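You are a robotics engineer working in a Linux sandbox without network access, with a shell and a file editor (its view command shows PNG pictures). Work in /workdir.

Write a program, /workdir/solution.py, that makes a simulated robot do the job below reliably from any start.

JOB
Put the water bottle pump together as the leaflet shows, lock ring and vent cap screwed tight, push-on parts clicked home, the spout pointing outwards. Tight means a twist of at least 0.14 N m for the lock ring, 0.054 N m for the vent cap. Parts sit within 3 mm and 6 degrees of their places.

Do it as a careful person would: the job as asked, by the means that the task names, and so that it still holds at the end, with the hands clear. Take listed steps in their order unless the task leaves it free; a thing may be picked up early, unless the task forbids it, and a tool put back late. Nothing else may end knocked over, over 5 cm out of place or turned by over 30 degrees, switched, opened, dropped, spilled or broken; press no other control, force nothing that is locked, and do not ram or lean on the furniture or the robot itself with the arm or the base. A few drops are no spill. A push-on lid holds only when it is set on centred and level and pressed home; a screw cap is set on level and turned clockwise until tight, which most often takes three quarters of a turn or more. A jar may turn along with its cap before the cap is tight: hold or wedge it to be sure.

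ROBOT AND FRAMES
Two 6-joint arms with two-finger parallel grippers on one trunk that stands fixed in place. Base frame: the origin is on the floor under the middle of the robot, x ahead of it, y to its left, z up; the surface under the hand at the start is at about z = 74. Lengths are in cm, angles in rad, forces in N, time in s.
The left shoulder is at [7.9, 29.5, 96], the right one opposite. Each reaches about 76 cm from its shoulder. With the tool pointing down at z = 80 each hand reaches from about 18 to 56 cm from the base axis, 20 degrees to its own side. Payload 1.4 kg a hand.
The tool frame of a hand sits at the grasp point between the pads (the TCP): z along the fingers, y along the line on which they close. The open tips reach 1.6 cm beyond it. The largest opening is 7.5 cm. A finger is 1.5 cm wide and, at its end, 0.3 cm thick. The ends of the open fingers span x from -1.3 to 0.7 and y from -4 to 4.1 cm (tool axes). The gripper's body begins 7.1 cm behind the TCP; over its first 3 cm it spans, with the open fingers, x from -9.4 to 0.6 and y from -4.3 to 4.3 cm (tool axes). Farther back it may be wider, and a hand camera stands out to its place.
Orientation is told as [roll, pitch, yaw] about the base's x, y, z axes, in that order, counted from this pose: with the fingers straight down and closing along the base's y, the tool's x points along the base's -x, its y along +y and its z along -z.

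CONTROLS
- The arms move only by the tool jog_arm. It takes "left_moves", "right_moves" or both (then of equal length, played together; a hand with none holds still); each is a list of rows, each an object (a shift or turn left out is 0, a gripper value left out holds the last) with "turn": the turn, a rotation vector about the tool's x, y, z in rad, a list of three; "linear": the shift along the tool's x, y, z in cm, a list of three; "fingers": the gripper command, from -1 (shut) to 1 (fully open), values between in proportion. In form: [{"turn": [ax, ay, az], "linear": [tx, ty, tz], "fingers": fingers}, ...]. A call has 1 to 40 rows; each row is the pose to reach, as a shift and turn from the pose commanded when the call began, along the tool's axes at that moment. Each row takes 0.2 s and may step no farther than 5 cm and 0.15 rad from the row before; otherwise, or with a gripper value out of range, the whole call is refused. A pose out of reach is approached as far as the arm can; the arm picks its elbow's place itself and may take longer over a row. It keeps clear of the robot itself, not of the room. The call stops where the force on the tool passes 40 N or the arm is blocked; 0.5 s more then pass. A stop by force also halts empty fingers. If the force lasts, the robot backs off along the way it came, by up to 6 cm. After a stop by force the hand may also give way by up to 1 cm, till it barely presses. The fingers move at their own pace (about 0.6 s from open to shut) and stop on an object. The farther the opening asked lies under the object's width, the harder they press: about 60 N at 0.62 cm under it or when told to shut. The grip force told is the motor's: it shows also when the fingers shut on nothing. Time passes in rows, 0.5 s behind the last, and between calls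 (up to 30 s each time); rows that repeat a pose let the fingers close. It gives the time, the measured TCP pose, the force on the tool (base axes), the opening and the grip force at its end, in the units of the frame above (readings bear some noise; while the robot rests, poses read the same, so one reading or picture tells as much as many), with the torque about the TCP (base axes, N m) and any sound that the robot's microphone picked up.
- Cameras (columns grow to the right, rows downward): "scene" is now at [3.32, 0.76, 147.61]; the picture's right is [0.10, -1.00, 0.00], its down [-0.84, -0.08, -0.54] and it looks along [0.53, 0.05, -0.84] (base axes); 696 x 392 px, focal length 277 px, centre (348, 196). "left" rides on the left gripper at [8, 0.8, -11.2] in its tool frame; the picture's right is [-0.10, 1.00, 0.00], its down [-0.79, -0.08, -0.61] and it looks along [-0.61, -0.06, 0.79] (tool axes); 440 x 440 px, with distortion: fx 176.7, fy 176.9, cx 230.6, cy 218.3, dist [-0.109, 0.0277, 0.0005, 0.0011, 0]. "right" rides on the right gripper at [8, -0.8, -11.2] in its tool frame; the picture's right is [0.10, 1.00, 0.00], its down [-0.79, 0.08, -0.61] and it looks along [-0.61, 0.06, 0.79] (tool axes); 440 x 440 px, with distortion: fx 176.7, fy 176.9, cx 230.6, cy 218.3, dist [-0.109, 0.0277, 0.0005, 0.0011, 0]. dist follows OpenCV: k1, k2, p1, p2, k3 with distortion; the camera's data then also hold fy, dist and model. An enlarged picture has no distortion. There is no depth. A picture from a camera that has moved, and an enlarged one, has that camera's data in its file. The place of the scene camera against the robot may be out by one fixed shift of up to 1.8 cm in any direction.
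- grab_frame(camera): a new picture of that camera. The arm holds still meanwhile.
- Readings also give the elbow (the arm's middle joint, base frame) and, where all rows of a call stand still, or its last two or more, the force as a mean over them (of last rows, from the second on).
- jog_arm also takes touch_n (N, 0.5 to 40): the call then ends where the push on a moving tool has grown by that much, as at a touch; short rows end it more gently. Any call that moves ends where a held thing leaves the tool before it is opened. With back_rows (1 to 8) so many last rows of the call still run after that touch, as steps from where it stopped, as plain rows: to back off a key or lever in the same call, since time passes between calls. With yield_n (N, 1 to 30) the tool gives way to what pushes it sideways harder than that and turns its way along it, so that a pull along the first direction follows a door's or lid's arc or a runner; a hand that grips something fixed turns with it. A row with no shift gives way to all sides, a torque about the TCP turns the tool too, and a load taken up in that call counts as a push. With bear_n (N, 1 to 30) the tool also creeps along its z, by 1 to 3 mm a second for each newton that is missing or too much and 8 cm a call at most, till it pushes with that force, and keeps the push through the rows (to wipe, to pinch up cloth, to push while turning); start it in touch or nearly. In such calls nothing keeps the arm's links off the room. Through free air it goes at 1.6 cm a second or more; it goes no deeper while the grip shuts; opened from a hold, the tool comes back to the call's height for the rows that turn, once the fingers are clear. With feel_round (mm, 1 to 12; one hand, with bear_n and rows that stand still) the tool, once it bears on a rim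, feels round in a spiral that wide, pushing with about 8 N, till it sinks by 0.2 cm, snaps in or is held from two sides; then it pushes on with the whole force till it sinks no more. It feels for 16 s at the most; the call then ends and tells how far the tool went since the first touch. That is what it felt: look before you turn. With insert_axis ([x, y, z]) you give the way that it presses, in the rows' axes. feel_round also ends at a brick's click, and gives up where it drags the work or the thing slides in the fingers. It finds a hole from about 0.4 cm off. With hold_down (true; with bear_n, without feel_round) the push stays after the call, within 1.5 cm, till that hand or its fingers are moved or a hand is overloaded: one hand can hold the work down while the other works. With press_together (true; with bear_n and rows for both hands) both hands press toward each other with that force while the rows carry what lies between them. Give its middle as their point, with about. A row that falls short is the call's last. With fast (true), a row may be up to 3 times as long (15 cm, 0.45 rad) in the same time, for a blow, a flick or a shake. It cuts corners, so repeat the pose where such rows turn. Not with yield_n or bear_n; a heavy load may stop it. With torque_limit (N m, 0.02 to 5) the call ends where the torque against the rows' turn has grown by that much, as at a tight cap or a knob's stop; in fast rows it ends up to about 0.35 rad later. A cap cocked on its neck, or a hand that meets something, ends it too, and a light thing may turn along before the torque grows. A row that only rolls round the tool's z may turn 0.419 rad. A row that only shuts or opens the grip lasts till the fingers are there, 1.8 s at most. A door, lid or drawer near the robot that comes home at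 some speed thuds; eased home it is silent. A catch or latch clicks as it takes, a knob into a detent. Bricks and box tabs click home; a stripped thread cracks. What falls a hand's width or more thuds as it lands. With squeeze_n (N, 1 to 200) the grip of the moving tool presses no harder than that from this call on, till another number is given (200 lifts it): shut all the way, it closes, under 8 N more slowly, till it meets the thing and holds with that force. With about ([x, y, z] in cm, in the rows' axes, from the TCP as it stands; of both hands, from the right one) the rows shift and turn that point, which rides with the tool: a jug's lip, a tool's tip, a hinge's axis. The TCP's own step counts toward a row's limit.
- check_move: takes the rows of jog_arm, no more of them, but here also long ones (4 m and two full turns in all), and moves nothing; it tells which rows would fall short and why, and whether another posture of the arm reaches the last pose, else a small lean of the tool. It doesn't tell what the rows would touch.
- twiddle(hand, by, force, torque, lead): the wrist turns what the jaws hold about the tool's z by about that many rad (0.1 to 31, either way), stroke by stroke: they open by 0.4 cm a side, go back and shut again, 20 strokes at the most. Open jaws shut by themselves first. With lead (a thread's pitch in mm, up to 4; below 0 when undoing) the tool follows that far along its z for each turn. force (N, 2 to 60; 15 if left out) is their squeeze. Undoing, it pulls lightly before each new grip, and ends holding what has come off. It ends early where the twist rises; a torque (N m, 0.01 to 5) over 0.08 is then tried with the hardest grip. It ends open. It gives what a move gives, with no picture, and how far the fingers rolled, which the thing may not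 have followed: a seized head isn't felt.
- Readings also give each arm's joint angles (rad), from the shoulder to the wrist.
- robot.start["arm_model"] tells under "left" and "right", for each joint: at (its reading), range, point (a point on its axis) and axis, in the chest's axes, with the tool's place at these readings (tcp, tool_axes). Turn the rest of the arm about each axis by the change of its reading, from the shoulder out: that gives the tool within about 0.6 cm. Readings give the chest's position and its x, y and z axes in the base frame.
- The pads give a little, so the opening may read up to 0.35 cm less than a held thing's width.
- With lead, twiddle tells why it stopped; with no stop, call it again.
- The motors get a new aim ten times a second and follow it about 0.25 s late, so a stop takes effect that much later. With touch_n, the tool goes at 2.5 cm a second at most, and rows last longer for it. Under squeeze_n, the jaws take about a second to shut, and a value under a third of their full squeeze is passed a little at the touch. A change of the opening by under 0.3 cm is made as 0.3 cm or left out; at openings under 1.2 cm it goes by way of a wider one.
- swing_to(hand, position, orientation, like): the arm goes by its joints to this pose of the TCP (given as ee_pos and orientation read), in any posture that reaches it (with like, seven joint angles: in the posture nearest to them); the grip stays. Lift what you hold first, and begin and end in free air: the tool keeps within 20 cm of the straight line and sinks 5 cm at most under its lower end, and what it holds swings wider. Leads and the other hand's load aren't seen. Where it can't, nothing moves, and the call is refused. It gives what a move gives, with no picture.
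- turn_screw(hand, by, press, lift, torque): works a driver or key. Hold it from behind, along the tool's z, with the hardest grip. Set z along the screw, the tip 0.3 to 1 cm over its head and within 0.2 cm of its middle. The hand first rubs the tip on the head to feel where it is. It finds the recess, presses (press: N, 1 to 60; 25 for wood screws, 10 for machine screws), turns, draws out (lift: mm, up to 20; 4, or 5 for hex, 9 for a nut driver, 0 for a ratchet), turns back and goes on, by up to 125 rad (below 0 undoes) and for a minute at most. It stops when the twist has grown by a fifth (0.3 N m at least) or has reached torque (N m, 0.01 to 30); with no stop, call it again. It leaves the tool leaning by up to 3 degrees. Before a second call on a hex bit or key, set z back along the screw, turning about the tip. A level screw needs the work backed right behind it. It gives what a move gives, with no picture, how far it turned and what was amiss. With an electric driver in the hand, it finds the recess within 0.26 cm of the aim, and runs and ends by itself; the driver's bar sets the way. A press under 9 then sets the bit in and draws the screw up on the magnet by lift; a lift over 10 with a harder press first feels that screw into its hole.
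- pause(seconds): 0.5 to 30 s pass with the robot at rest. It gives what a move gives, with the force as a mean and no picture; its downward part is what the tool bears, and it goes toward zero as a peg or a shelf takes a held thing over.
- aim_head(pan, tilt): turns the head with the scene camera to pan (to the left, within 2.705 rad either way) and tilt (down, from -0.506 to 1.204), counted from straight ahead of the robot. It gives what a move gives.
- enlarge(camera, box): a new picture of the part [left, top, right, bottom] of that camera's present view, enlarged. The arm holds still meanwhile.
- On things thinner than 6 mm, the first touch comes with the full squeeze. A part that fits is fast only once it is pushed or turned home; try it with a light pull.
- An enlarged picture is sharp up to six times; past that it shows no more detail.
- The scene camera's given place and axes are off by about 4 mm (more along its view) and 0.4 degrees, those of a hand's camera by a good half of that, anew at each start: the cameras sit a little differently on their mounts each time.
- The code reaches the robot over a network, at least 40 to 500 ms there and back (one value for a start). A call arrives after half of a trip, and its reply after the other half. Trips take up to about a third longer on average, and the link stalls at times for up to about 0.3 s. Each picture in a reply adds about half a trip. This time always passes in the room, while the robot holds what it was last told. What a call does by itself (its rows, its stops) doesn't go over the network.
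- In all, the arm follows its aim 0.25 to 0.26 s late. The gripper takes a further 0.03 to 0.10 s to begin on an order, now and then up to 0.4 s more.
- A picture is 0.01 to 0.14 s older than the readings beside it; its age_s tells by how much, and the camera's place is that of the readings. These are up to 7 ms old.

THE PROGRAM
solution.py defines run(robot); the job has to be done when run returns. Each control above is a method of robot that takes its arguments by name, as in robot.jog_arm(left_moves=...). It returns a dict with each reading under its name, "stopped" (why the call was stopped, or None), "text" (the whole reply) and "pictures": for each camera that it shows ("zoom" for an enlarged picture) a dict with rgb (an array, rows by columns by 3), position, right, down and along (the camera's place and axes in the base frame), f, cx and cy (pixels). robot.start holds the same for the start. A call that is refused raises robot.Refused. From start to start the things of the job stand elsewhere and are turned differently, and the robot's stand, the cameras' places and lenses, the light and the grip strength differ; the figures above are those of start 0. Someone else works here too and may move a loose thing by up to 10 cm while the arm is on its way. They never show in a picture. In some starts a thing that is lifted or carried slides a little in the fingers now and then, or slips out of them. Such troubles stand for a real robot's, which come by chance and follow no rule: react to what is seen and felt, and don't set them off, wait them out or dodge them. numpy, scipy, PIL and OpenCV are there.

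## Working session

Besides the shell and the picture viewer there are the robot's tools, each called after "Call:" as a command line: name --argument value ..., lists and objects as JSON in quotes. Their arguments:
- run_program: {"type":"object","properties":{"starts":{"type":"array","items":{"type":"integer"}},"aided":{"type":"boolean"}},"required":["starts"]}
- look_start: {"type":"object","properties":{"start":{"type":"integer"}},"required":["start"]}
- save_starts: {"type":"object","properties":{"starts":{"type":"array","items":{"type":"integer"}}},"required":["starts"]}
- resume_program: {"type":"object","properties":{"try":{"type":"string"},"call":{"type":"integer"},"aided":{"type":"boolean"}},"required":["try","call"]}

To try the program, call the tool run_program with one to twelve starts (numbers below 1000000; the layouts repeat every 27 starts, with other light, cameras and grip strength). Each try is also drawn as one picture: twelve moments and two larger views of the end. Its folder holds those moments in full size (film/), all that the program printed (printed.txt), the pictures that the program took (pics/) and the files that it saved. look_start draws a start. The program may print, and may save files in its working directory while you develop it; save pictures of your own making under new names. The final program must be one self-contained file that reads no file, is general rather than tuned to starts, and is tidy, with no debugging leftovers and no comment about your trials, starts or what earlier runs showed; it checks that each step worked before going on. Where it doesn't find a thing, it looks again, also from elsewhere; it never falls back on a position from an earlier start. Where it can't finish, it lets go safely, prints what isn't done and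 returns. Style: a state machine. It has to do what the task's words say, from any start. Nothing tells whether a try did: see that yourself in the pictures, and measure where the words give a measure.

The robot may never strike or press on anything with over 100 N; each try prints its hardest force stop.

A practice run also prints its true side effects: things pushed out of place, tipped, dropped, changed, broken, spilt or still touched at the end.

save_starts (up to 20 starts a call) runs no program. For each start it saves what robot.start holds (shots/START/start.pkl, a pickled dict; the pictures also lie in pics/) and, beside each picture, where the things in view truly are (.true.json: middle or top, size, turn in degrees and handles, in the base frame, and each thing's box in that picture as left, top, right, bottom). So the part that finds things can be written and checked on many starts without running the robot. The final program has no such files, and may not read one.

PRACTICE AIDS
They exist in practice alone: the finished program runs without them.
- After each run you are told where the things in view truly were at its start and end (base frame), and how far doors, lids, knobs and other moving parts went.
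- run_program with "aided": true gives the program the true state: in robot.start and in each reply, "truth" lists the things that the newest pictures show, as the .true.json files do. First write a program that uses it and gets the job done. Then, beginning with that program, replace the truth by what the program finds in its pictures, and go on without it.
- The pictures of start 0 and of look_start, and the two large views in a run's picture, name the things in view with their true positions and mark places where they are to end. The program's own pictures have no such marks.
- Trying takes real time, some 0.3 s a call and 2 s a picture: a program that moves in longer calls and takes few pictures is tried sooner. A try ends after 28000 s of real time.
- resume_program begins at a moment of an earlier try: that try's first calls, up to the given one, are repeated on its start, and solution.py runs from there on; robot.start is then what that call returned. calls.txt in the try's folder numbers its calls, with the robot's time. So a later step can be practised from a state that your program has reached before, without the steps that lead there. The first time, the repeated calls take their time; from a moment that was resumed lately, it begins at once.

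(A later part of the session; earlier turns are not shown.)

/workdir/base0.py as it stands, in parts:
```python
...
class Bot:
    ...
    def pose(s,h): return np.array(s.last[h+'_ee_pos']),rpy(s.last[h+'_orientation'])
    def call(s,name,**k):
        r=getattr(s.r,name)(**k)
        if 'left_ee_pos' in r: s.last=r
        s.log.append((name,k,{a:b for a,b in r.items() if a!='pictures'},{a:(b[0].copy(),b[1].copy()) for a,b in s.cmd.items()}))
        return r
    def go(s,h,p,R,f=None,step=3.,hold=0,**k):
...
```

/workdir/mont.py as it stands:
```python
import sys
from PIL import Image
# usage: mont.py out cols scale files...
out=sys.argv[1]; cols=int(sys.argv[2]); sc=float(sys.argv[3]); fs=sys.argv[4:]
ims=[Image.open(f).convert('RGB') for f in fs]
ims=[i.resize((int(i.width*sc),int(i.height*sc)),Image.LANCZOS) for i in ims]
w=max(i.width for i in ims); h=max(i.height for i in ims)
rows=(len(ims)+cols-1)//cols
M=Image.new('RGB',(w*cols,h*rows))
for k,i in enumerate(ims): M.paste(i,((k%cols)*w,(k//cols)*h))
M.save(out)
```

View /workdir/runs/003_start0/film.png

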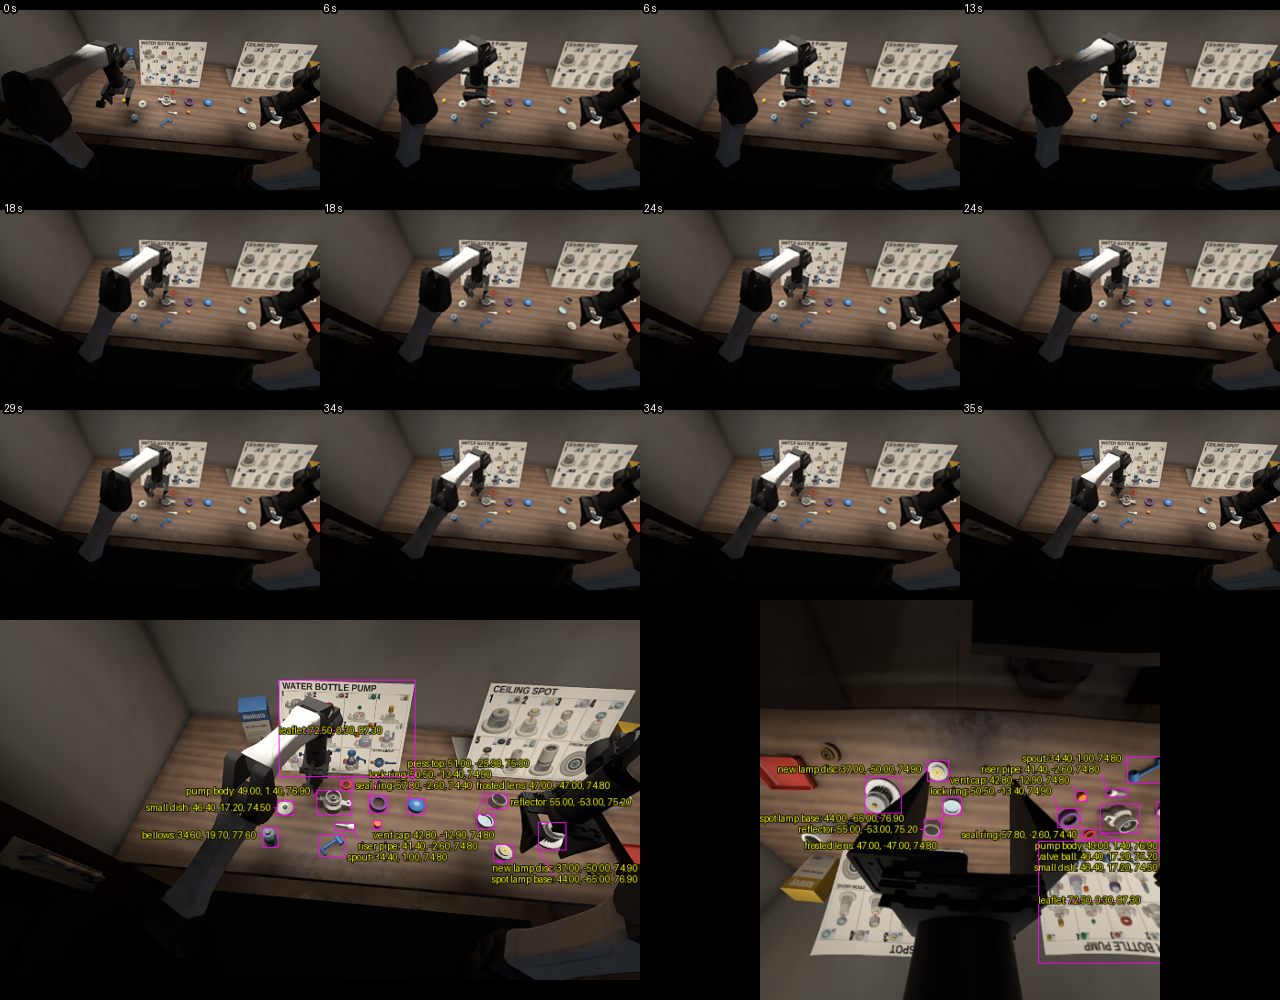

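```bash
cd /workdir/runs/003_start0/pics; python3 /workdir/mont.py /workdir/tmp/a.png 2 1.2 003_zoom.png 006_zoom.png 008_zoom.png 010_zoom.png;  python3 /workdir/mont.py /workdir/tmp/b.png 3 1.3 037_left.png 040_left.png 044_left.png 038_zoom.png 041_zoom.png 045_zoom.png; cat 038_zoom.json; python3 -c "
from PIL import Image; print(Image.open('038_zoom.png').size)"
```

```text
{"position": [35.43, 7.88, 100.85], "right": [0.1143, 0.9933, -0.0156], "down": [0.7785, -0.0797, 0.6226], "along": [0.6172, -0.0832, -0.7824], "f": 462.5, "cx": 222.1, "cy": 243.8, "age_s": 0.029}(440, 440)
```

View /workdir/tmp/a.png

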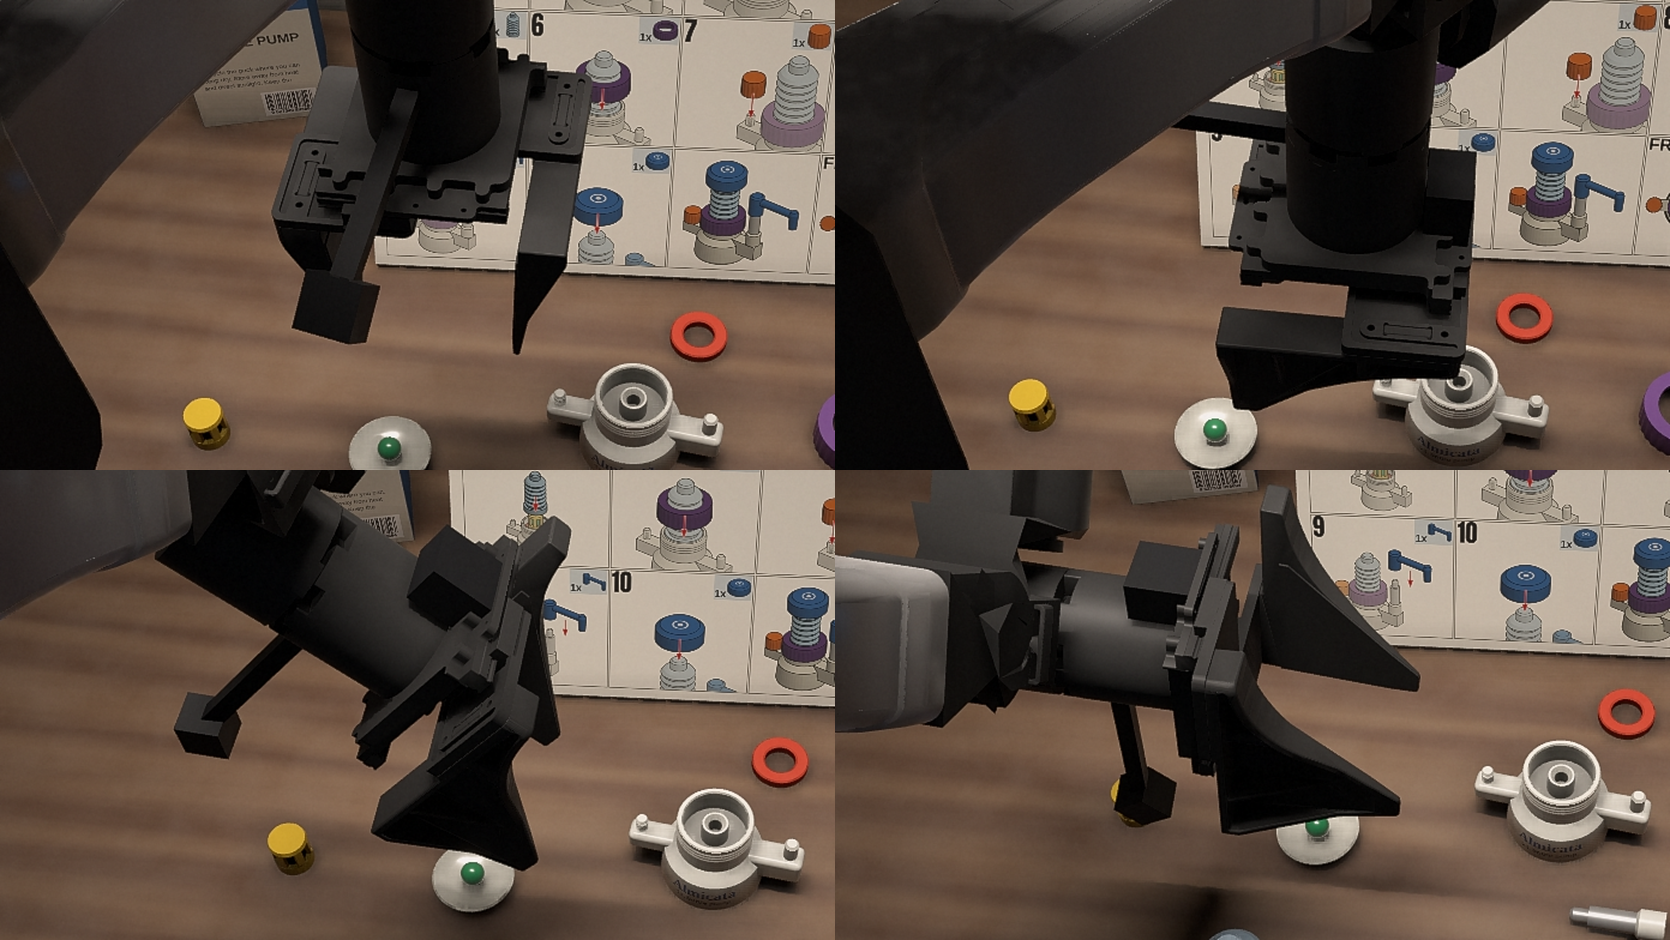

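View /workdir/tmp/b.png

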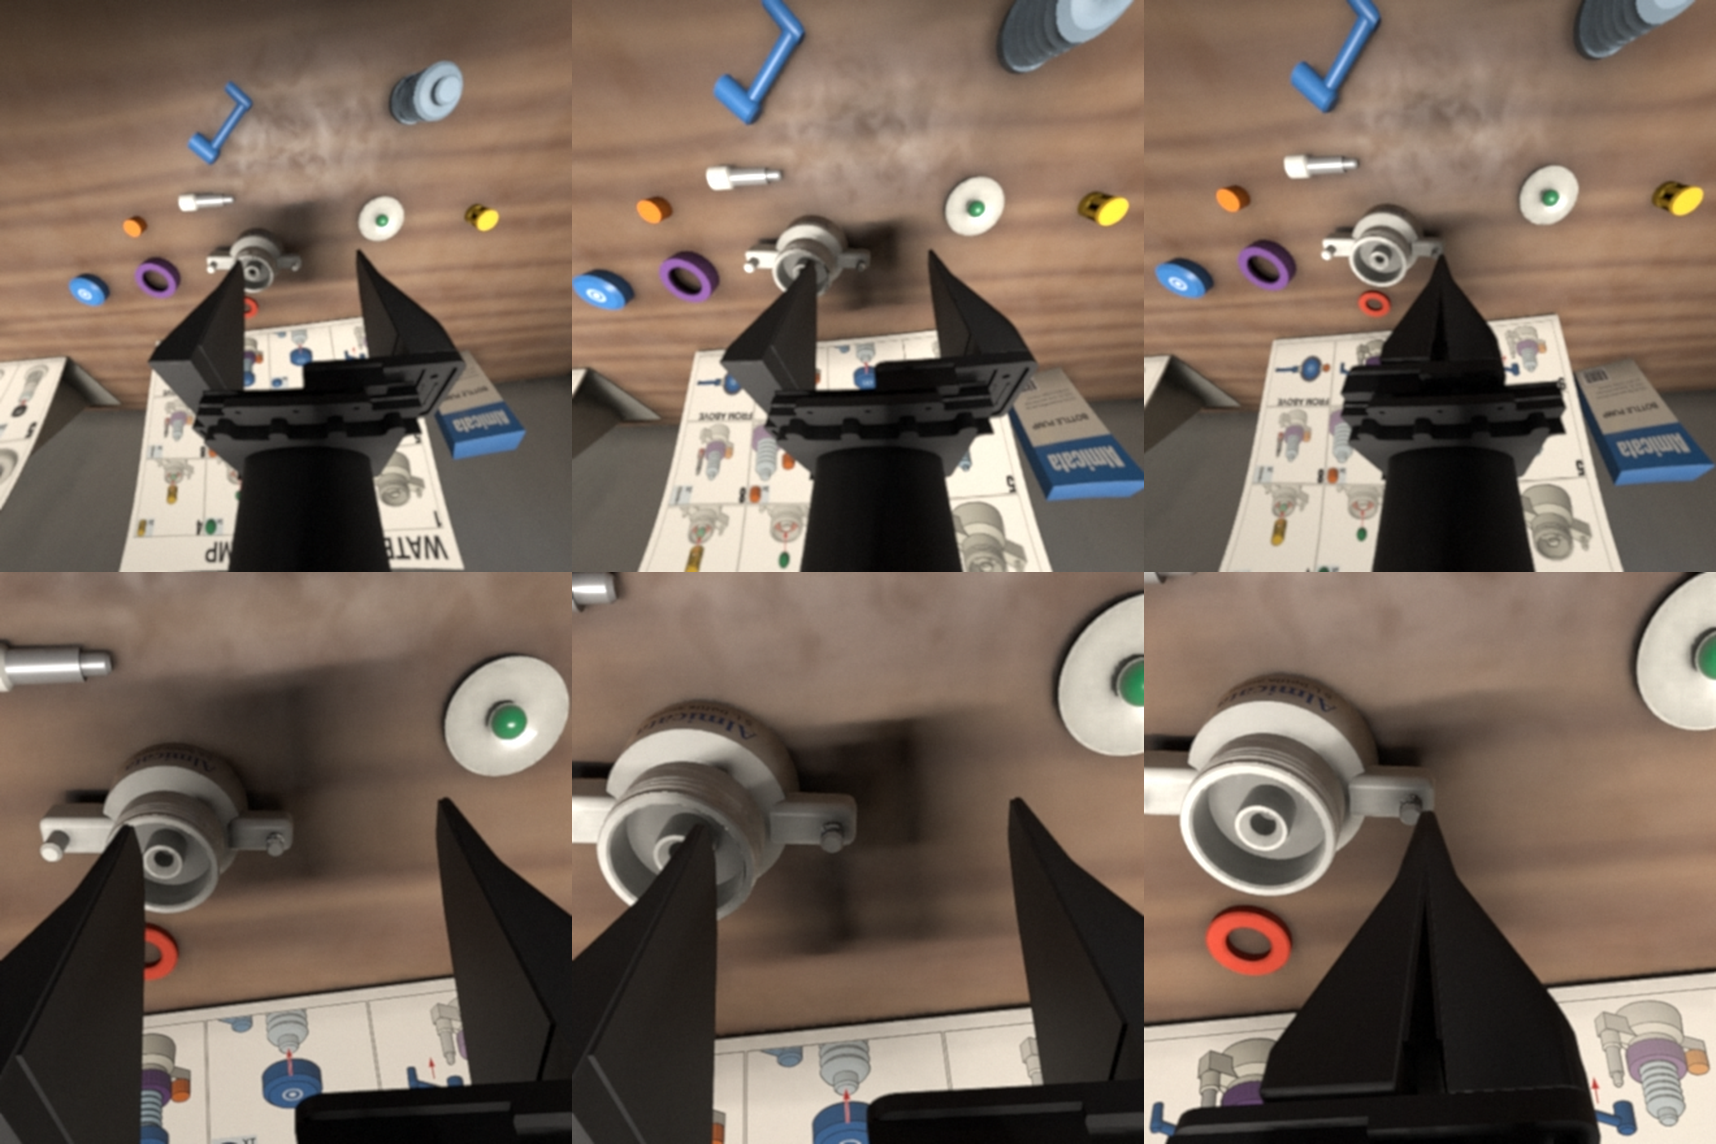

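```bash
cd /workdir; cat > kin0.py <<'EOF'
import numpy as np
from scipy.spatial.transform import Rotation as Rot
R0=np.diag([-1.,1.,-1.])
def skew(a): return np.array([[0,-a[2],a[1]],[a[2],0,-a[0]],[-a[1],a[0],0.]])
def rv(v):
    v=np.asarray(v,float); t=np.sqrt(v@v)
    if t<1e-12: return np.eye(3)
    K=skew(v/t); return np.eye(3)+np.sin(t)*K+(1-np.cos(t))*K@K
def logR(R): return Rot.from_matrix(R).as_rotvec()
def rpy(o): return Rot.from_euler('xyz',o).as_matrix()@R0
J6=[0,1,3,4,5,6]
class Chain:
    def __init__(s,start,h):
        m=start['arm_model'][h]; A=np.array(start['chest axes']).T; c=np.array(start['chest position'])
        s.q0=np.array(m['at'])[J6]; s.lim=np.array(m['range'])[J6]
        s.pt=np.array(m['point'])[J6]@A.T+c; ax=np.array(m['axis'])[J6]@A.T; s.ax=ax/np.linalg.norm(ax,axis=1)[:,None]
        s.p=A@m['tcp']+c; s.R=Rot.from_matrix(A@np.array(m['tool_axes']).T).as_matrix()
    def fk(s,q,full=False):
        R=np.eye(3); t=np.zeros(3); P=[];A=[]
        for i in range(6):
            P.append(R@s.pt[i]+t); A.append(R@s.ax[i])
            Q=rv(s.ax[i]*(q[i]-s.q0[i])); t=t+R@(s.pt[i]-Q@s.pt[i]); R=R@Q
        p=R@s.p+t
        if not full: return p,R@s.R
        P=np.array(P);A=np.array(A)
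        return p,R@s.R,np.vstack([np.cross(A,p-P).T,A.T]),P
    def ik(s,p,R,q):
        q=np.array(q,float)
        for _ in range(40):
            a,B,J,_=s.fk(q,True); e=np.r_[p-a,20*logR(R@B.T)]
            if e@e<1e-8: break
            J=J*np.array([1,1,1,20,20,20])[:,None]
            d=np.linalg.solve(J.T@J+0.5*np.eye(6),J.T@e); d*=min(1,0.4/max(abs(d).max(),1e-9))
            q=np.clip(q+d,s.lim[:,0],s.lim[:,1])
        return q,np.sqrt(e@e)
EOF
python3 - <<'EOF'
import pickle,numpy as np
from kin0 import *
np.set_printoptions(precision=3,suppress=True,linewidth=150)
st=pickle.load(open('shots/0/start.pkl','rb')); C=Chain(st,'left')
L=pickle.load(open('runs/003_start0/log.pkl','rb'))
for n,k,r,c in L:
    if 'left_ee_pos' not in r: continue
    q=np.array(r['left_joint angles'])[J6]; p,R,J,_=C.fk(q,True)
    W=np.r_[np.array(r['left_ft_force'])/100,r['left_ft_torque']]
    print(p-r['left_ee_pos'],np.degrees(logR(R@rpy(r['left_orientation']).T)).round(2),'tau',J.T@W, q)
for s in (0,1,2):
    st=pickle.load(open(f'shots/{s}/start.pkl','rb')); C=Chain(st,'left'); print(C.fk(np.array([0,1,1,1,1.5,0]),True)[3], C.fk(np.array([0,1,1,1,1.5,0]))[0])
EOF
```

```text
[0.011 0.069 0.023] [ 0.02 -0.02  0.04] tau [ 0.016  1.457  3.229  2.357  0.235 -0.334] [0.447 0.541 1.058 1.482 1.576 0.431]
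[ 0.004  0.007 -0.013] [-0.07  0.09 -0.01] tau [ 0.022  1.011  2.007  1.37   0.185 -0.258] [0.483 0.569 1.021 1.48  1.574 0.466]
[ 0.02   0.038 -0.062] [ 0.13  0.08 -0.01] tau [ 0.246 -0.912 -3.119 -2.758  0.167 -0.354] [ 0.63   0.559  1.098  1.489  1.574 -0.915]
[ 0.029  0.019 -0.021] [ 0.1  -0.03  0.02] tau [-1.397 -0.404 -2.267 -1.528  0.34  -0.149] [ 0.281  0.178  1.731  0.929  0.747 -1.126]
[ 0.02   0.017 -0.004] [0.05 0.09 0.1 ] tau [-1.661  0.484 -1.209 -0.529  1.038 -0.186] [ 0.105  0.143  2.243 -0.087  0.164 -0.675]
[ 0.01   0.01  -0.008] [ 0.04  0.01 -0.05] tau [-0.347  1.135  2.829  2.159 -0.148  0.265] [ 0.632  0.496  1.141  1.449  1.536 -0.96 ]
[-0.02  -0.021 -0.012] [-0.04 -0.02 -0.12] tau [ 0.168  1.811  3.501  3.025  0.036 -0.339] [0.51  0.853 0.925 1.368 1.56  0.464]
[ 0.008 -0.036  0.038] [-0.11 -0.04 -0.06] tau [ 0.266  1.627  3.325  2.952 -0.055 -0.277] [0.51  0.853 0.923 1.367 1.56  0.487]
[ 0.025  0.056 -0.001] [-0.08  0.02  0.11] tau [ 0.516  1.863  3.536  3.021 -0.07  -0.314] [0.508 0.859 0.916 1.367 1.56  0.487]
[0.043 0.012 0.031] [-0.09 -0.09 -0.01] tau [ 0.694  1.919  3.821  3.344 -0.158 -0.33 ] [0.508 0.864 0.904 1.365 1.56  0.487]
[ 0.007  0.036 -0.033] [ 0.03  0.05 -0.01] tau [ 0.696  2.044  3.831  3.29  -0.12  -0.336] [0.508 0.869 0.895 1.365 1.56  0.487]
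[ 0.046  0.03  -0.018] [-0.06  0.06  0.11] tau [ 0.901  1.852  3.733  3.324 -0.251 -0.28 ] [0.504 0.878 0.878 1.363 1.56  0.487]
[ 0.023  0.035 -0.029] [-0.06  0.06  0.11] tau [ 0.959  0.943  2.227  2.103 -0.338 -0.189] [0.504 0.88  0.874 1.365 1.56  0.487]
[ 0.055  0.041 -0.023] [-0.03  0.02  0.11] tau [ 0.451 -0.604  0.234  0.775 -0.231 -0.09 ] [0.504 0.88  0.873 1.363 1.56  0.487]
[ 0.01  -0.007 -0.03 ] [-0.05 -0.   -0.01] tau [-0.239 -1.44  -2.099 -1.496 -0.052  0.042] [0.506 0.883 0.899 1.363 1.56  0.487]
[ 0.013 -0.021 -0.004] [-0.11 -0.05 -0.12] tau [-0.315 -1.278 -2.367 -1.922 -0.051  0.121] [0.506 0.883 0.902 1.358 1.56  0.487]
[ 0.071  0.033 -0.014] [-0.11 -0.05 -0.01] tau [ 0.45  -0.725 -1.549 -1.334 -0.308  0.103] [0.504 0.883 0.904 1.356 1.56  0.487]
[-0.004  0.023  0.008] [-0.03  0.14 -0.01] tau [ 0.383 -1.399 -2.437 -1.901 -0.308  0.173] [0.504 0.883 0.909 1.358 1.56  0.487]
[ 0.048 -0.01   0.03 ] [-0.09 -0.08 -0.01] tau [ 0.153 -1.382 -1.955 -1.356 -0.245  0.095] [0.504 0.883 0.909 1.356 1.56  0.487]
[ 0.006  0.065 -0.055] [ 0.02  0.12 -0.01] tau [-0.06   0.053  0.04   0.04  -0.055 -0.069] [0.504 0.883 0.913 1.356 1.56  0.487]
[0.028 0.038 0.028] [-0.15  0.02 -0.  ] tau [ 0.179  1.002  1.131  0.69  -0.028 -0.16 ] [0.504 0.881 0.913 1.356 1.56  0.487]
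[0.048 0.028 0.018] [-0.09 -0.09  0.05] tau [ 0.319  1.127  1.356  0.868 -0.108 -0.134] [0.504 0.881 0.913 1.356 1.56  0.487]
[-0.018  0.042 -0.028] [0.   0.16 0.05] tau [ 0.393  1.806  2.644  1.936 -0.092 -0.227] [0.506 0.881 0.908 1.358 1.56  0.489]
[-0.046 -0.005 -0.013] [-0.05  0.1  -0.07] tau [ 0.422  2.009  2.945  2.112 -0.038 -0.268] [0.506 0.878 0.894 1.358 1.56  0.489]
[-0.016 -0.002 -0.038] [-0.01  0.04 -0.06] tau [ 0.093  1.279  2.156  1.722 -0.012 -0.265] [0.506 0.88  0.883 1.358 1.56  0.489]
[ 0.037  0.014 -0.046] [-0.02 -0.04 -0.06] tau [ 0.189 -0.552 -0.86  -0.67  -0.169 -0.034] [0.506 0.881 0.88  1.356 1.562 0.489]
[0.007 0.029 0.025] [ 0.   -0.07 -0.06] tau [-0.324 -1.585 -2.17  -1.519 -0.03   0.046] [0.506 0.881 0.885 1.356 1.562 0.489]
[-0.003  0.019 -0.071] [0.02 0.09 0.  ] tau [ 0.527  2.489  3.779  3.383 -0.174 -0.172] [0.471 1.1   0.682 1.323 1.562 0.48 ]
[ 0.01  -0.005 -0.043] [-0.03 -0.06  0.01] tau [ 0.998  2.235  3.323  2.968 -0.318 -0.097] [0.471 1.101 0.665 1.335 1.562 0.478]
[[  6.02   30.02   91.9  ]
 [  8.016  30.017  95.99 ]
 [ 30.236  30.014 110.248]
 [ 55.004  30.017 105.516]
 [ 59.967  30.019  98.747]
 [ 56.553  29.767  94.704]] [54.044 28.848 81.14 ]
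[[  6.016  29.989  91.91 ]
 [  8.019  29.983  96.   ]
 [ 30.235  29.98  110.262]
 [ 55.004  29.981 105.52 ]
 [ 59.964  29.98   98.752]
 [ 56.547  29.731  94.708]] [54.036 28.805 81.149]
[[  5.98   30.     91.92 ]
 [  7.983  30.     96.01 ]
 [ 30.196  29.996 110.277]
 [ 54.969  29.989 105.539]
 [ 59.922  29.998  98.77 ]
 [ 56.511  29.746  94.727]] [53.999 28.822 81.169]
```

```bash
cd /workdir; cat kin0.py base0.py > solution.py; cat >> solution.py <<'EOF'
def run(robot):
    b=Bot(robot); t0=time.time(); out=[]
    for h,p0 in (('left',[44,8,90]),('right',[44,-22,90])):
        C=Chain(robot.start,h)
        r=b.call('swing_to',hand=h,position=p0,orientation=[0,0,0]); print(r['text'][:400])
        b.cmd[h]=(np.array(p0,float),R0)
        q0,_=C.ik(np.array(p0,float),R0,C.q0)
        def step(q,hold=0):
            p,R=C.fk(q); b.go(h,p,R,hold=hold)
            qm,_=C.ik(*b.pose(h),q); out.append((h,q.copy(),qm,b.last[h+'_joint angles'],b.last['time_s'],b.last[h+'_ft_force'],b.last[h+'_ft_torque']))
        step(q0); step(q0,5)
        for j in range(6):
            s=0.006 if j<3 else 0.012
            for k in [8,7,6,5,4,3,2,1,0,-1,-2,-3,-4,-4,-3,-2,-1,0,1,2,3,4,4,0]:
                q=q0.copy(); q[j]+=k*s; step(q)
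    pickle.dump(out,open('id.pkl','wb')); print(time.time()-t0)
EOF
```

```text
(no output)
```

Call:
run_program --starts '[0,4]'

```text
start 0: the program ran to its end; ended at 230 s after 294 calls; force stops 0; side effects: none; picture: runs/004_start0/film.png
truly, at the start (base frame, cm): pump body middle [49.0, 1.4, 76.9], turned -98.0 degrees; seal ring middle [57.8, -2.6, 74.4], turned -31.0 degrees; valve ball middle [46.4, 17.2, 75.2], turned -120.0 degrees; bellows middle [34.6, 19.7, 77.6], turned 105.0 degrees; valve cage middle [47.1, 29.6, 75.3], turned 165.0 degrees; lock ring middle [50.5, -13.4, 74.9], turned 114.0 degrees; vent cap middle [42.8, -12.9, 74.8], turned 132.0 degrees; riser pipe middle [41.4, -2.6, 74.8], turned 158.0 degrees; spout middle [34.4, 1.0, 74.8], turned 129.0 degrees; press top middle [51.0, -25.9, 75.0], turned -49.0 degrees; new lamp disc middle [37.0, -50.0, 74.9], turned -90.0 degrees; small dish middle [46.4, 17.2, 74.5], turned -120.0 degrees; frosted lens middle [47.0, -47.0, 74.8], turned -90.0 degrees; spot lamp base middle [44.0, -65.0, 76.9], turned -90.0 degrees; reflector middle [55.0, -53.0, 75.2], turned -90.0 degrees; burnt lamp disc middle [33.0, -75.0, 74.9], turned -90.0 degrees
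truly, at the end (base frame, cm): pump body middle [49.0, 1.4, 76.9], turned -98.0 degrees; seal ring middle [57.8, -2.6, 74.4], turned -31.0 degrees; valve ball middle [46.4, 17.2, 75.2], turned -120.0 degrees; bellows middle [34.6, 19.7, 77.6], turned 105.0 degrees; valve cage middle [47.1, 29.6, 75.3], turned 165.0 degrees; lock ring middle [50.5, -13.4, 74.9], turned 114.0 degrees; vent cap middle [42.8, -12.9, 74.8], turned 132.0 degrees; riser pipe middle [41.4, -2.6, 74.8], turned 158.0 degrees; spout middle [34.4, 1.0, 74.8], turned 129.0 degrees; press top middle [51.0, -25.9, 75.0], turned -49.0 degrees; small dish middle [46.4, 17.2, 74.5], turned -120.0 degrees; frosted lens middle [47.0, -47.0, 74.8], turned -90.0 degrees; leaflet middle [72.5, 0.3, 87.3], turned -88.0 degrees; new lamp disc middle [37.0, -50.0, 74.9], turned -90.0 degrees; reflector middle [55.0, -53.0, 75.2], turned -90.0 degrees; pump carton middle [80.0, 33.0, 81.5], turned -76.0 degrees
 F [0.2, -0.1, -1.0] [-0.11, -0.01, 0.1] None []
right t 213.1 err [-0.39 -0.33 -0.45] [-1.24  1.02  0.3 ] F [-0.7, 0.3, -1.1] [-0.06, 0.06, 0.03] None []
right t 213.8 err [-0.39 -0.26 -0.44] [-1.25  1.01 -0.16] F [-1.3, -0.6, -0.6] [-0.1, 0.03, -0.06] None []
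right t 214.6 err [-0.39 -0.23 -0.43] [-1.25  1.   -0.68] F [-2.5, 0.9, -2.0] [-0.11, 0.01, -0.06] None []
right t 215.5 err [-0.37 -0.2  -0.41] [-1.27  0.93 -0.96] F [1.1, 0.3, 0.1] [-0.13, 0.03, -0.06] None []
right t 216.2 err [-0.37 -0.2  -0.41] [-1.28  0.97 -0.85] F [0.8, 1.2, -0.9] [-0.09, 0.04, -0.1] None []
right t 217.0 err [-0.39 -0.19 -0.4 ] [-1.17  0.95 -0.74] F [0.3, -0.2, -1.0] [-0.09, 0.01, -0.07] None []
right t 217.8 err [-0.38 -0.18 -0.4 ] [-1.19  0.94 -0.79] F [-1.3, 0.9, -1.1] [-0.09, -0.01, -0.05] None []
right t 218.5 err [-0.36 -0.18 -0.4 ] [-1.19  0.93 -1.08] F [-1.7, -0.7, -1.5] [-0.11, 0.0, -0.06] None []
right t 219.3 err [-0.36 -0.16 -0.39] [-1.21  0.91 -0.85] F [-1.5, -0.3, -0.3] [-0.13, 0.01, -0.05] None []
right t 220.1 err [-0.36 -0.15 -0.4 ] [-1.22  0.9  -0.85] F [-2.3, -0.4, -1.5] [-0.1, 0.03, -0.09] None []
right t 220.8 err [-0.36 -0.15 -0.39] [-1.23  0.88 -0.74] F [-1.5, 0.1, -0.5] [-0.09, 0.0, -0.05] None []
right t 221.6 err [-0.35 -0.15 -0.39] [-1.24  0.87 -0.74] F [2.2, 1.3, -0.5] [-0.11, 0.04, -0.08] None []
right t 222.3 err [-0.35 -0.16 -0.39] [-1.13  0.87 -0.62] F [1.8, 0.7, -0.6] [-0.12, 0.06, -0.07] None []
right t 223.1 err [-0.32 -0.25 -0.39] [-1.12  0.88 -0.16] F [1.8, 0.1, -0.1] [-0.11, 0.02, 0.0] None []
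right t 223.9 err [-0.32 -0.29 -0.39] [-1.11  0.89  0.52] F [1.3, 1.1, -0.5] [-0.07, 0.05, 0.05] None []
right t 224.6 err [-0.33 -0.31 -0.39] [-1.11  0.89  1.04] F [2.3, -0.7, -0.1] [-0.11, 0.01, 0.1] None []
right t 225.4 err [-0.33 -0.33 -0.39] [-1.1   0.91  1.1 ] F [-1.3, -1.3, -0.5] [-0.13, 0.02, 0.06] None []
right t 226.2 err [-0.33 -0.33 -0.37] [-1.2   0.92  0.98] F [2.5, 0.9, -0.7] [-0.11, 0.0, 0.09] None []
right t 226.9 err [-0.33 -0.34 -0.37] [-1.19  0.82  1.04] F [2.0, 0.5, -0.1] [-0.08, 0.04, 0.03] None []
right t 227.7 err [-0.34 -0.34 -0.37] [-1.18  0.83  1.04] F [1.9, -0.5, -0.1] [-0.1, 0.06, 0.07] None []
right t 228.4 err [-0.34 -0.34 -0.37] [-1.17  0.85  1.1 ] F [2.3, 0.3, 0.2] [-0.12, 0.0, 0.11] None []
right t 229.2 err [-0.35 -0.34 -0.37] [-1.17  0.85  0.98] F [2.4, 0.8, 0.1] [-0.08, 0.03, 0.07] None []
right t 230.0 err [-0.35 -0.16 -0.37] [-1.2   0.81 -1.08] F [1.9, 0.9, -0.1] [-0.07, 0.03, -0.09] None []
62.40711712837219

start 4: the program ran to its end; ended at 261 s after 294 calls; force stops 0; side effects: none; picture: runs/004_start4/film.png
truly, at the start (base frame, cm): pump body middle [49.0, 1.0, 76.9], turned -107.0 degrees; seal ring middle [38.4, 16.1, 74.4], turned 26.0 degrees; valve ball middle [48.7, 23.0, 75.2], turned -87.0 degrees; bellows middle [46.3, 34.7, 77.6], turned 109.0 degrees; valve cage middle [56.4, 14.1, 75.3], turned 126.0 degrees; lock ring middle [60.9, 23.2, 74.9], turned -9.0 degrees; vent cap middle [50.7, -24.2, 74.8], turned 116.0 degrees; riser pipe middle [37.4, 4.4, 74.8], turned -163.0 degrees; spout middle [42.4, -14.5, 74.8], turned 122.0 degrees; press top middle [45.8, 14.3, 75.0], turned -167.0 degrees; small dish middle [48.7, 23.0, 74.5], turned -87.0 degrees
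truly, at the end (base frame, cm): pump body middle [49.0, 1.0, 76.9], turned -107.0 degrees; seal ring middle [38.4, 16.1, 74.4], turned 26.0 degrees; valve ball middle [48.7, 23.0, 75.2], turned -87.0 degrees; bellows middle [46.3, 34.7, 77.6], turned 109.0 degrees; valve cage middle [56.4, 14.1, 75.3], turned 126.0 degrees; lock ring middle [60.9, 23.2, 74.9], turned -9.0 degrees; vent cap middle [50.7, -24.2, 74.8], turned 116.0 degrees; riser pipe middle [37.4, 4.4, 74.8], turned -163.0 degrees; spout middle [42.4, -14.5, 74.8], turned 122.0 degrees; press top middle [45.8, 14.3, 75.0], turned -167.0 degrees; small dish middle [48.7, 23.0, 74.5], turned -87.0 degrees; frosted lens middle [52.0, -42.0, 74.8], turned -90.0 degrees; new lamp disc middle [42.0, -45.0, 74.9], turned -90.0 degrees; reflector middle [60.0, -48.0, 75.2], turned -90.0 degrees; leaflet middle [80.9, 5.0, 87.3], turned -90.0 degrees; spot lamp base middle [49.0, -60.0, 76.9], turned -90.0 degrees
1.39  1.21  1.33] F [-0.6, -0.3, -0.9] [-0.13, 0.05, 0.08] None []
right t 241.0 err [-0.48 -0.29 -0.42] [-1.4   1.1   0.01] F [1.3, 0.3, -0.3] [-0.13, 0.07, -0.01] None []
right t 241.9 err [-0.46 -0.27 -0.42] [-1.41  1.09 -0.56] F [1.0, -0.6, 0.1] [-0.13, 0.02, -0.05] None []
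right t 242.8 err [-0.46 -0.23 -0.41] [-1.42  1.13 -0.85] F [-0.2, -0.2, -2.1] [-0.12, 0.01, -0.05] None []
right t 243.7 err [-0.47 -0.22 -0.41] [-1.43  1.11 -0.9 ] F [1.3, -0.3, -1.3] [-0.08, 0.05, -0.06] None []
right t 244.6 err [-0.45 -0.28 -0.4 ] [-1.44  1.15 -0.62] F [0.6, 1.2, -0.8] [-0.12, 0.05, -0.03] None []
right t 245.5 err [-0.45 -0.24 -0.4 ] [-1.45  1.14 -0.9 ] F [0.9, 1.0, -1.1] [-0.11, 0.03, -0.08] None []
right t 246.4 err [-0.45 -0.29 -0.39] [-1.36  1.11 -0.67] F [1.0, 0.5, -0.6] [-0.11, 0.04, -0.04] None []
right t 247.3 err [-0.43 -0.26 -0.38] [-1.37  0.98 -0.9 ] F [4.1, 1.2, 0.6] [-0.12, 0.08, -0.08] None []
right t 248.1 err [-0.44 -0.24 -0.39] [-1.38  0.97 -0.68] F [3.7, 1.3, 0.3] [-0.14, 0.1, -0.08] None []
right t 249.1 err [-0.44 -0.22 -0.39] [-1.39  1.07 -0.85] F [4.4, 0.7, 1.0] [-0.08, 0.07, -0.07] None []
right t 250.0 err [-0.43 -0.26 -0.38] [-1.46  1.05 -0.96] F [1.3, 0.5, 0.3] [-0.14, 0.09, -0.05] None []
right t 250.8 err [-0.46 -0.23 -0.37] [-1.36  1.03 -0.62] F [0.1, -0.2, -0.5] [-0.07, 0.05, -0.06] None []
right t 251.7 err [-0.45 -0.24 -0.37] [-1.36  1.03 -0.56] F [0.6, 0.9, -0.9] [-0.08, 0.03, -0.05] None []
right t 252.6 err [-0.43 -0.28 -0.37] [-1.36  1.04  0.13] F [1.4, 0.5, 0.0] [-0.1, 0.08, -0.02] None []
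right t 253.4 err [-0.43 -0.34 -0.37] [-1.35  1.05  0.7 ] F [2.9, 0.2, 0.3] [-0.1, 0.05, 0.04] None []
right t 254.3 err [-0.43 -0.34 -0.37] [-1.34  1.06  0.81] F [1.9, 0.1, 0.7] [-0.12, 0.06, 0.05] None []
right t 255.1 err [-0.41 -0.35 -0.35] [-1.33  0.96  1.1 ] F [5.1, 1.2, 1.3] [-0.14, 0.1, 0.09] None []
right t 256.0 err [-0.42 -0.37 -0.36] [-1.31  0.98  0.87] F [2.3, 1.7, 0.6] [-0.14, 0.09, 0.08] None []
right t 256.9 err [-0.39 -0.33 -0.37] [-1.3   1.05  0.87] F [2.4, 0.5, 0.7] [-0.11, 0.11, 0.06] None []
right t 257.7 err [-0.41 -0.34 -0.36] [-1.35  1.01  0.76] F [5.2, 1.1, 2.2] [-0.16, 0.09, 0.09] None []
right t 258.6 err [-0.42 -0.34 -0.36] [-1.4   0.97  1.1 ] F [4.8, 0.4, 0.2] [-0.12, 0.07, 0.06] None []
right t 259.5 err [-0.42 -0.37 -0.35] [-1.4   0.97  0.99] F [4.0, 1.0, 0.1] [-0.11, 0.07, 0.06] None []
right t 260.4 err [-0.42 -0.19 -0.35] [-1.31  0.99 -1.02] F [3.2, 1.4, 0.3] [-0.11, 0.09, -0.08] None []
66.7535469532013
```

```bash
cd /workdir; python3 -c "import matplotlib; print(matplotlib.__version__)"; python3 - <<'EOF'
import pickle,numpy as np
np.set_printoptions(precision=0,suppress=True,linewidth=200)
for s in (0,4):
    o=pickle.load(open(f'runs/004_start{s}/id.pkl','rb'))
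    for hi in range(2):
        oo=o[hi*146:(hi+1)*146]; q0=oo[0][1]
        print(s,oo[0][0],'init',(oo[0][2]-q0)*1000,(oo[1][2]-q0)*1000)
        for j in range(6):
            seg=oo[2+24*j:2+24*(j+1)]
            if j in (0,3) and hi==0 and s==0: print('  cmd',' '.join(f'{(x[1][j]-q0[j])*1000:4.0f}' for x in seg))
            print('   j%d'%j,' '.join(f'{(x[2][j]-q0[j])*1000:4.0f}' for x in seg))
EOF
```

```text
0 left init [  2. -23.  30. -29.   3. -17.] [  2. -22.  29. -28.   3. -17.]
  cmd   48   42   36   30   24   18   12    6    0   -6  -12  -18  -24  -24  -18  -12   -6    0    6   12   18   24   24    0
   j0   45   45   42   39   30   22   17   12    8    1   -7  -12  -19  -19  -18  -16  -13  -10   -4    4    7   20   20    7
   j1   16   17   14   16   14   18   19   17   17   17   17   17   15   12   16   15   14   13   15   14   16   17   17   16
   j2   23   25   27   25   23   27   31   20    6    5    2   -8  -12   -9  -11  -12  -11   -8   -3   10   27   25   25   13
  cmd   96   84   72   60   48   36   24   12    0  -12  -24  -36  -48  -48  -36  -24  -12    0   12   24   36   48   48    0
   j3   58   56   55   56   54   52   50   43   21   14    1   -7  -25  -25  -23  -25  -21  -18  -14  -11    6   20   22   13
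   j4   63   76   76   74   66   57   46   37   16    8   -4  -16  -30  -32  -31  -28  -26  -17   -8    4   16   28   29   23
   j5   68   80   78   74   64   52   41   28   15    3   -8  -17  -29  -31  -30  -29  -26  -16   -6    8   17   31   37   18
0 right init [  6. -18.  21.  -2.   7. -10.] [  6. -17.  20.  -2.   7. -10.]
   j0   42   39   37   37   30   22   17   10    4   -0   -7  -14  -18  -18  -17  -13  -12   -9   -4    1   10   14   14    7
   j1   26   25   27   26   27   26   26   25   24   23   24   17   11   10   10   11   11   11   11   11   10   12   12   10
   j2   35   34   34   33   33   33   34   30   24   18   12   -0  -10   -9  -11  -10   -9   -4   -5    5    7   15   16   15
   j3   66   79   77   75   66   53   46   35   18    1   -6  -21  -30  -29  -29  -30  -29  -22  -20   -3    5   19   19   11
   j4   63   75   75   71   67   57   44   34   21    9   -2  -14  -24  -28  -26  -24  -23  -21  -12   -2   15   22   24   17
   j5   72   81   78   74   68   54   40   29   21    6   -6  -19  -31  -34  -31  -31  -27  -17   -3    9   20   31   33   22
4 left init [  5. -13.   5.  -4.  -4. -14.] [  5. -13.   4.  -4.  -4. -14.]
   j0   41   42   39   39   32   27   19   15    8    4   -1   -9  -16  -16  -16  -14  -10  -10   -3    4    8   14   14    9
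   j1   19   24   23   23   23   23   22   22   22   19   19   18   12   12   12   14   12   12   11   14   14   15   15   13
   j2   19   19   21   20   21   20   19   11    7    4    9    9   -5   -6   -9   -6   -5   -4    0   -3    2    7    7    7
   j3   58   73   69   69   67   63   58   41   14   15    5   -4  -23  -22  -26  -26  -25  -21  -19   -7   10   22   25   19
   j4   64   76   74   72   67   60   47   32   23    7   -2  -16  -26  -28  -27  -26  -25  -15   -7    5   15   26   28   23
   j5   69   85   84   79   64   50   42   30   15    1   -8  -22  -33  -36  -35  -35  -26  -16   -1   11   23   33   36   17
4 right init [-7. -8. 22. 13. -6. 12.] [-7. -9. 23. 12. -7. 12.]
   j0   46   44   42   40   32   28   20   16    8    2   -3   -7  -16  -16  -16  -13  -10   -9   -3    5    8   15   15    9
   j1   23   25   24   25   23   24   21   23   22   21   18   15   15   15   11   11   13   12   11   12   14   13   13   11
   j2   39   40   43   41   41   35   31   32   29   20   17   10    8    7    7    7    5    6    6    6    9   14   16   17
   j3   63   72   71   67   65   54   42   28   22   13   -7  -12  -34  -37  -37  -33  -32  -24  -19   -5   11   23   22   14
   j4   60   74   71   71   70   57   47   31   23    9   -0  -10  -27  -30  -28  -26  -24  -21  -12    2    9   26   28   20
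   j5   76   87   85   78   67   50   43   26   18    3   -6  -17  -34  -35  -35  -33  -23  -16   -1   12   26   33   34   21Traceback (most recent call last):
  File "<string>", line 1, in <module>
    import matplotlib; print(matplotlib.__version__)
    ^^^^^^^^^^^^^^^^^
ModuleNotFoundError: No module named 'matplotlib'
```

```bash
cd /workdir; cat kin0.py base0.py > solution.py; cat >> solution.py <<'EOF'
def run(robot):
    b=Bot(robot); t0=time.time(); out=[]; rng=np.random.default_rng(0)
    h='left'; p0=[46,8,88]
    C=Chain(robot.start,h)
    r=b.call('swing_to',hand=h,position=p0,orientation=[0,0,0])
    b.cmd[h]=(np.array(p0,float),R0)
    q0,_=C.ik(np.array(p0,float),R0,C.q0)
    def rows(qs):
        pa,Ra=b.cmd[h]; rr=[]
        for q in qs:
            p,R=C.fk(q); rr.append(dict(linear=list(Ra.T@(p-pa)),turn=list(logR(Ra.T@R))))
        b.call('jog_arm',**{h+'_moves':rr},fast=False); b.cmd[h]=(p,R)
        return C.ik(*b.pose(h),q0)[0]
    q=rows([q0]); q=rows([q])
    D=np.array([.007,.03,.02,.025,.02,.015])
    for mode in ('step','pulse','pulse2'):
        for i in range(110):
            s=np.where(rng.random(6)<0.5+np.clip((q0-q)/0.06,-.5,.5),1,-1)
            a=s*(D*rng.uniform(.5,1.3,6)+rng.uniform(0,.012,6))*(1.25 if mode=='pulse' else 1)
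            a*=rng.random(6)<0.7
            try:
                if mode=='step':
                    q1=rows([q+a]); q2=rows([q1])
                elif mode=='pulse':
                    q1=q2=rows([q+a,q])
                else:
                    q1=q2=rows([q+a,q+a,q])
            except robot.Refused as e:
                continue
            out.append((mode,q,a,q1,q2)); q=q2
    pickle.dump(out,open('id.pkl','wb')); print(time.time()-t0)
EOF
cat > plot.py <<'EOF'
import numpy as np,cv2
def scatter(x,y,xr,yr,title='',size=(300,260),col=None):
    im=np.full((size[1],size[0],3),255,np.uint8)
    X=lambda v:int((v-xr[0])/(xr[1]-xr[0])*size[0]); Y=lambda v:int((1-(v-yr[0])/(yr[1]-yr[0]))*size[1])
    st=lambda r:10**np.floor(np.log10((r[1]-r[0])/2.5))
    for v in np.arange(np.ceil(xr[0]/st(xr))*st(xr),xr[1],st(xr)): cv2.line(im,(X(v),0),(X(v),size[1]),(150,150,150) if abs(v)<1e-9 else (230,230,230))
    for v in np.arange(np.ceil(yr[0]/st(yr))*st(yr),yr[1],st(yr)): cv2.line(im,(0,Y(v)),(size[0],Y(v)),(150,150,150) if abs(v)<1e-9 else (230,230,230))
    for i,(a,b) in enumerate(zip(x,y)): cv2.circle(im,(X(a),Y(b)),2,(200,0,0) if col is None else col[i],-1)
    cv2.putText(im,f'{title} grid {st(xr):g},{st(yr):g}',(4,14),0,.45,(0,0,200)); cv2.rectangle(im,(0,0),(size[0]-1,size[1]-1),(0,0,0))
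    return im
EOF
```

```text
(no output)
```

Call:
run_program --starts '[4]'

```text
start 4: the program ran to its end; ended at 458 s after 443 calls; force stops 0; side effects: none; picture: runs/005_start4/film.png
truly, at the start (base frame, cm): pump body middle [49.0, 1.0, 76.9], turned -107.0 degrees; seal ring middle [38.4, 16.1, 74.4], turned 26.0 degrees; valve ball middle [48.7, 23.0, 75.2], turned -87.0 degrees; bellows middle [46.3, 34.7, 77.6], turned 109.0 degrees; valve cage middle [56.4, 14.1, 75.3], turned 126.0 degrees; lock ring middle [60.9, 23.2, 74.9], turned -9.0 degrees; vent cap middle [50.7, -24.2, 74.8], turned 116.0 degrees; riser pipe middle [37.4, 4.4, 74.8], turned -163.0 degrees; spout middle [42.4, -14.5, 74.8], turned 122.0 degrees; press top middle [45.8, 14.3, 75.0], turned -167.0 degrees; small dish middle [48.7, 23.0, 74.5], turned -87.0 degrees
truly, at the end (base frame, cm): pump body middle [49.0, 1.0, 76.9], turned -107.0 degrees; seal ring middle [38.4, 16.1, 74.4], turned 26.0 degrees; valve ball middle [48.7, 23.0, 75.2], turned -87.0 degrees; bellows middle [46.3, 34.7, 77.6], turned 109.0 degrees; valve cage middle [56.4, 14.1, 75.3], turned 126.0 degrees; lock ring middle [60.9, 23.2, 74.9], turned -9.0 degrees; vent cap middle [50.7, -24.2, 74.8], turned 116.0 degrees; riser pipe middle [37.4, 4.4, 74.8], turned -163.0 degrees; spout middle [42.4, -14.5, 74.8], turned 122.0 degrees; press top middle [45.8, 14.3, 75.0], turned -167.0 degrees; small dish middle [48.7, 23.0, 74.5], turned -87.0 degrees
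113.2773323059082
```

```bash
cd /workdir; python3 - <<'EOF'
import pickle,numpy as np,cv2
from plot import *
o=pickle.load(open('runs/005_start4/id.pkl','rb'))
R=[]
for mode in ('step','pulse','pulse2'):
    x=[r for r in o if r[0]==mode]; a=np.array([r[2] for r in x])*1000; d=np.array([r[4]-r[1] for r in x])*1000
    R.append(np.hstack([scatter(a[:,j],d[:,j],(-65,65) if j else (-26,26),(-26,26),f'{mode} j{j}') for j in range(6)]))
cv2.imwrite('tmp/a.png',np.vstack(R))
EOF
```

```text
(no output)
```

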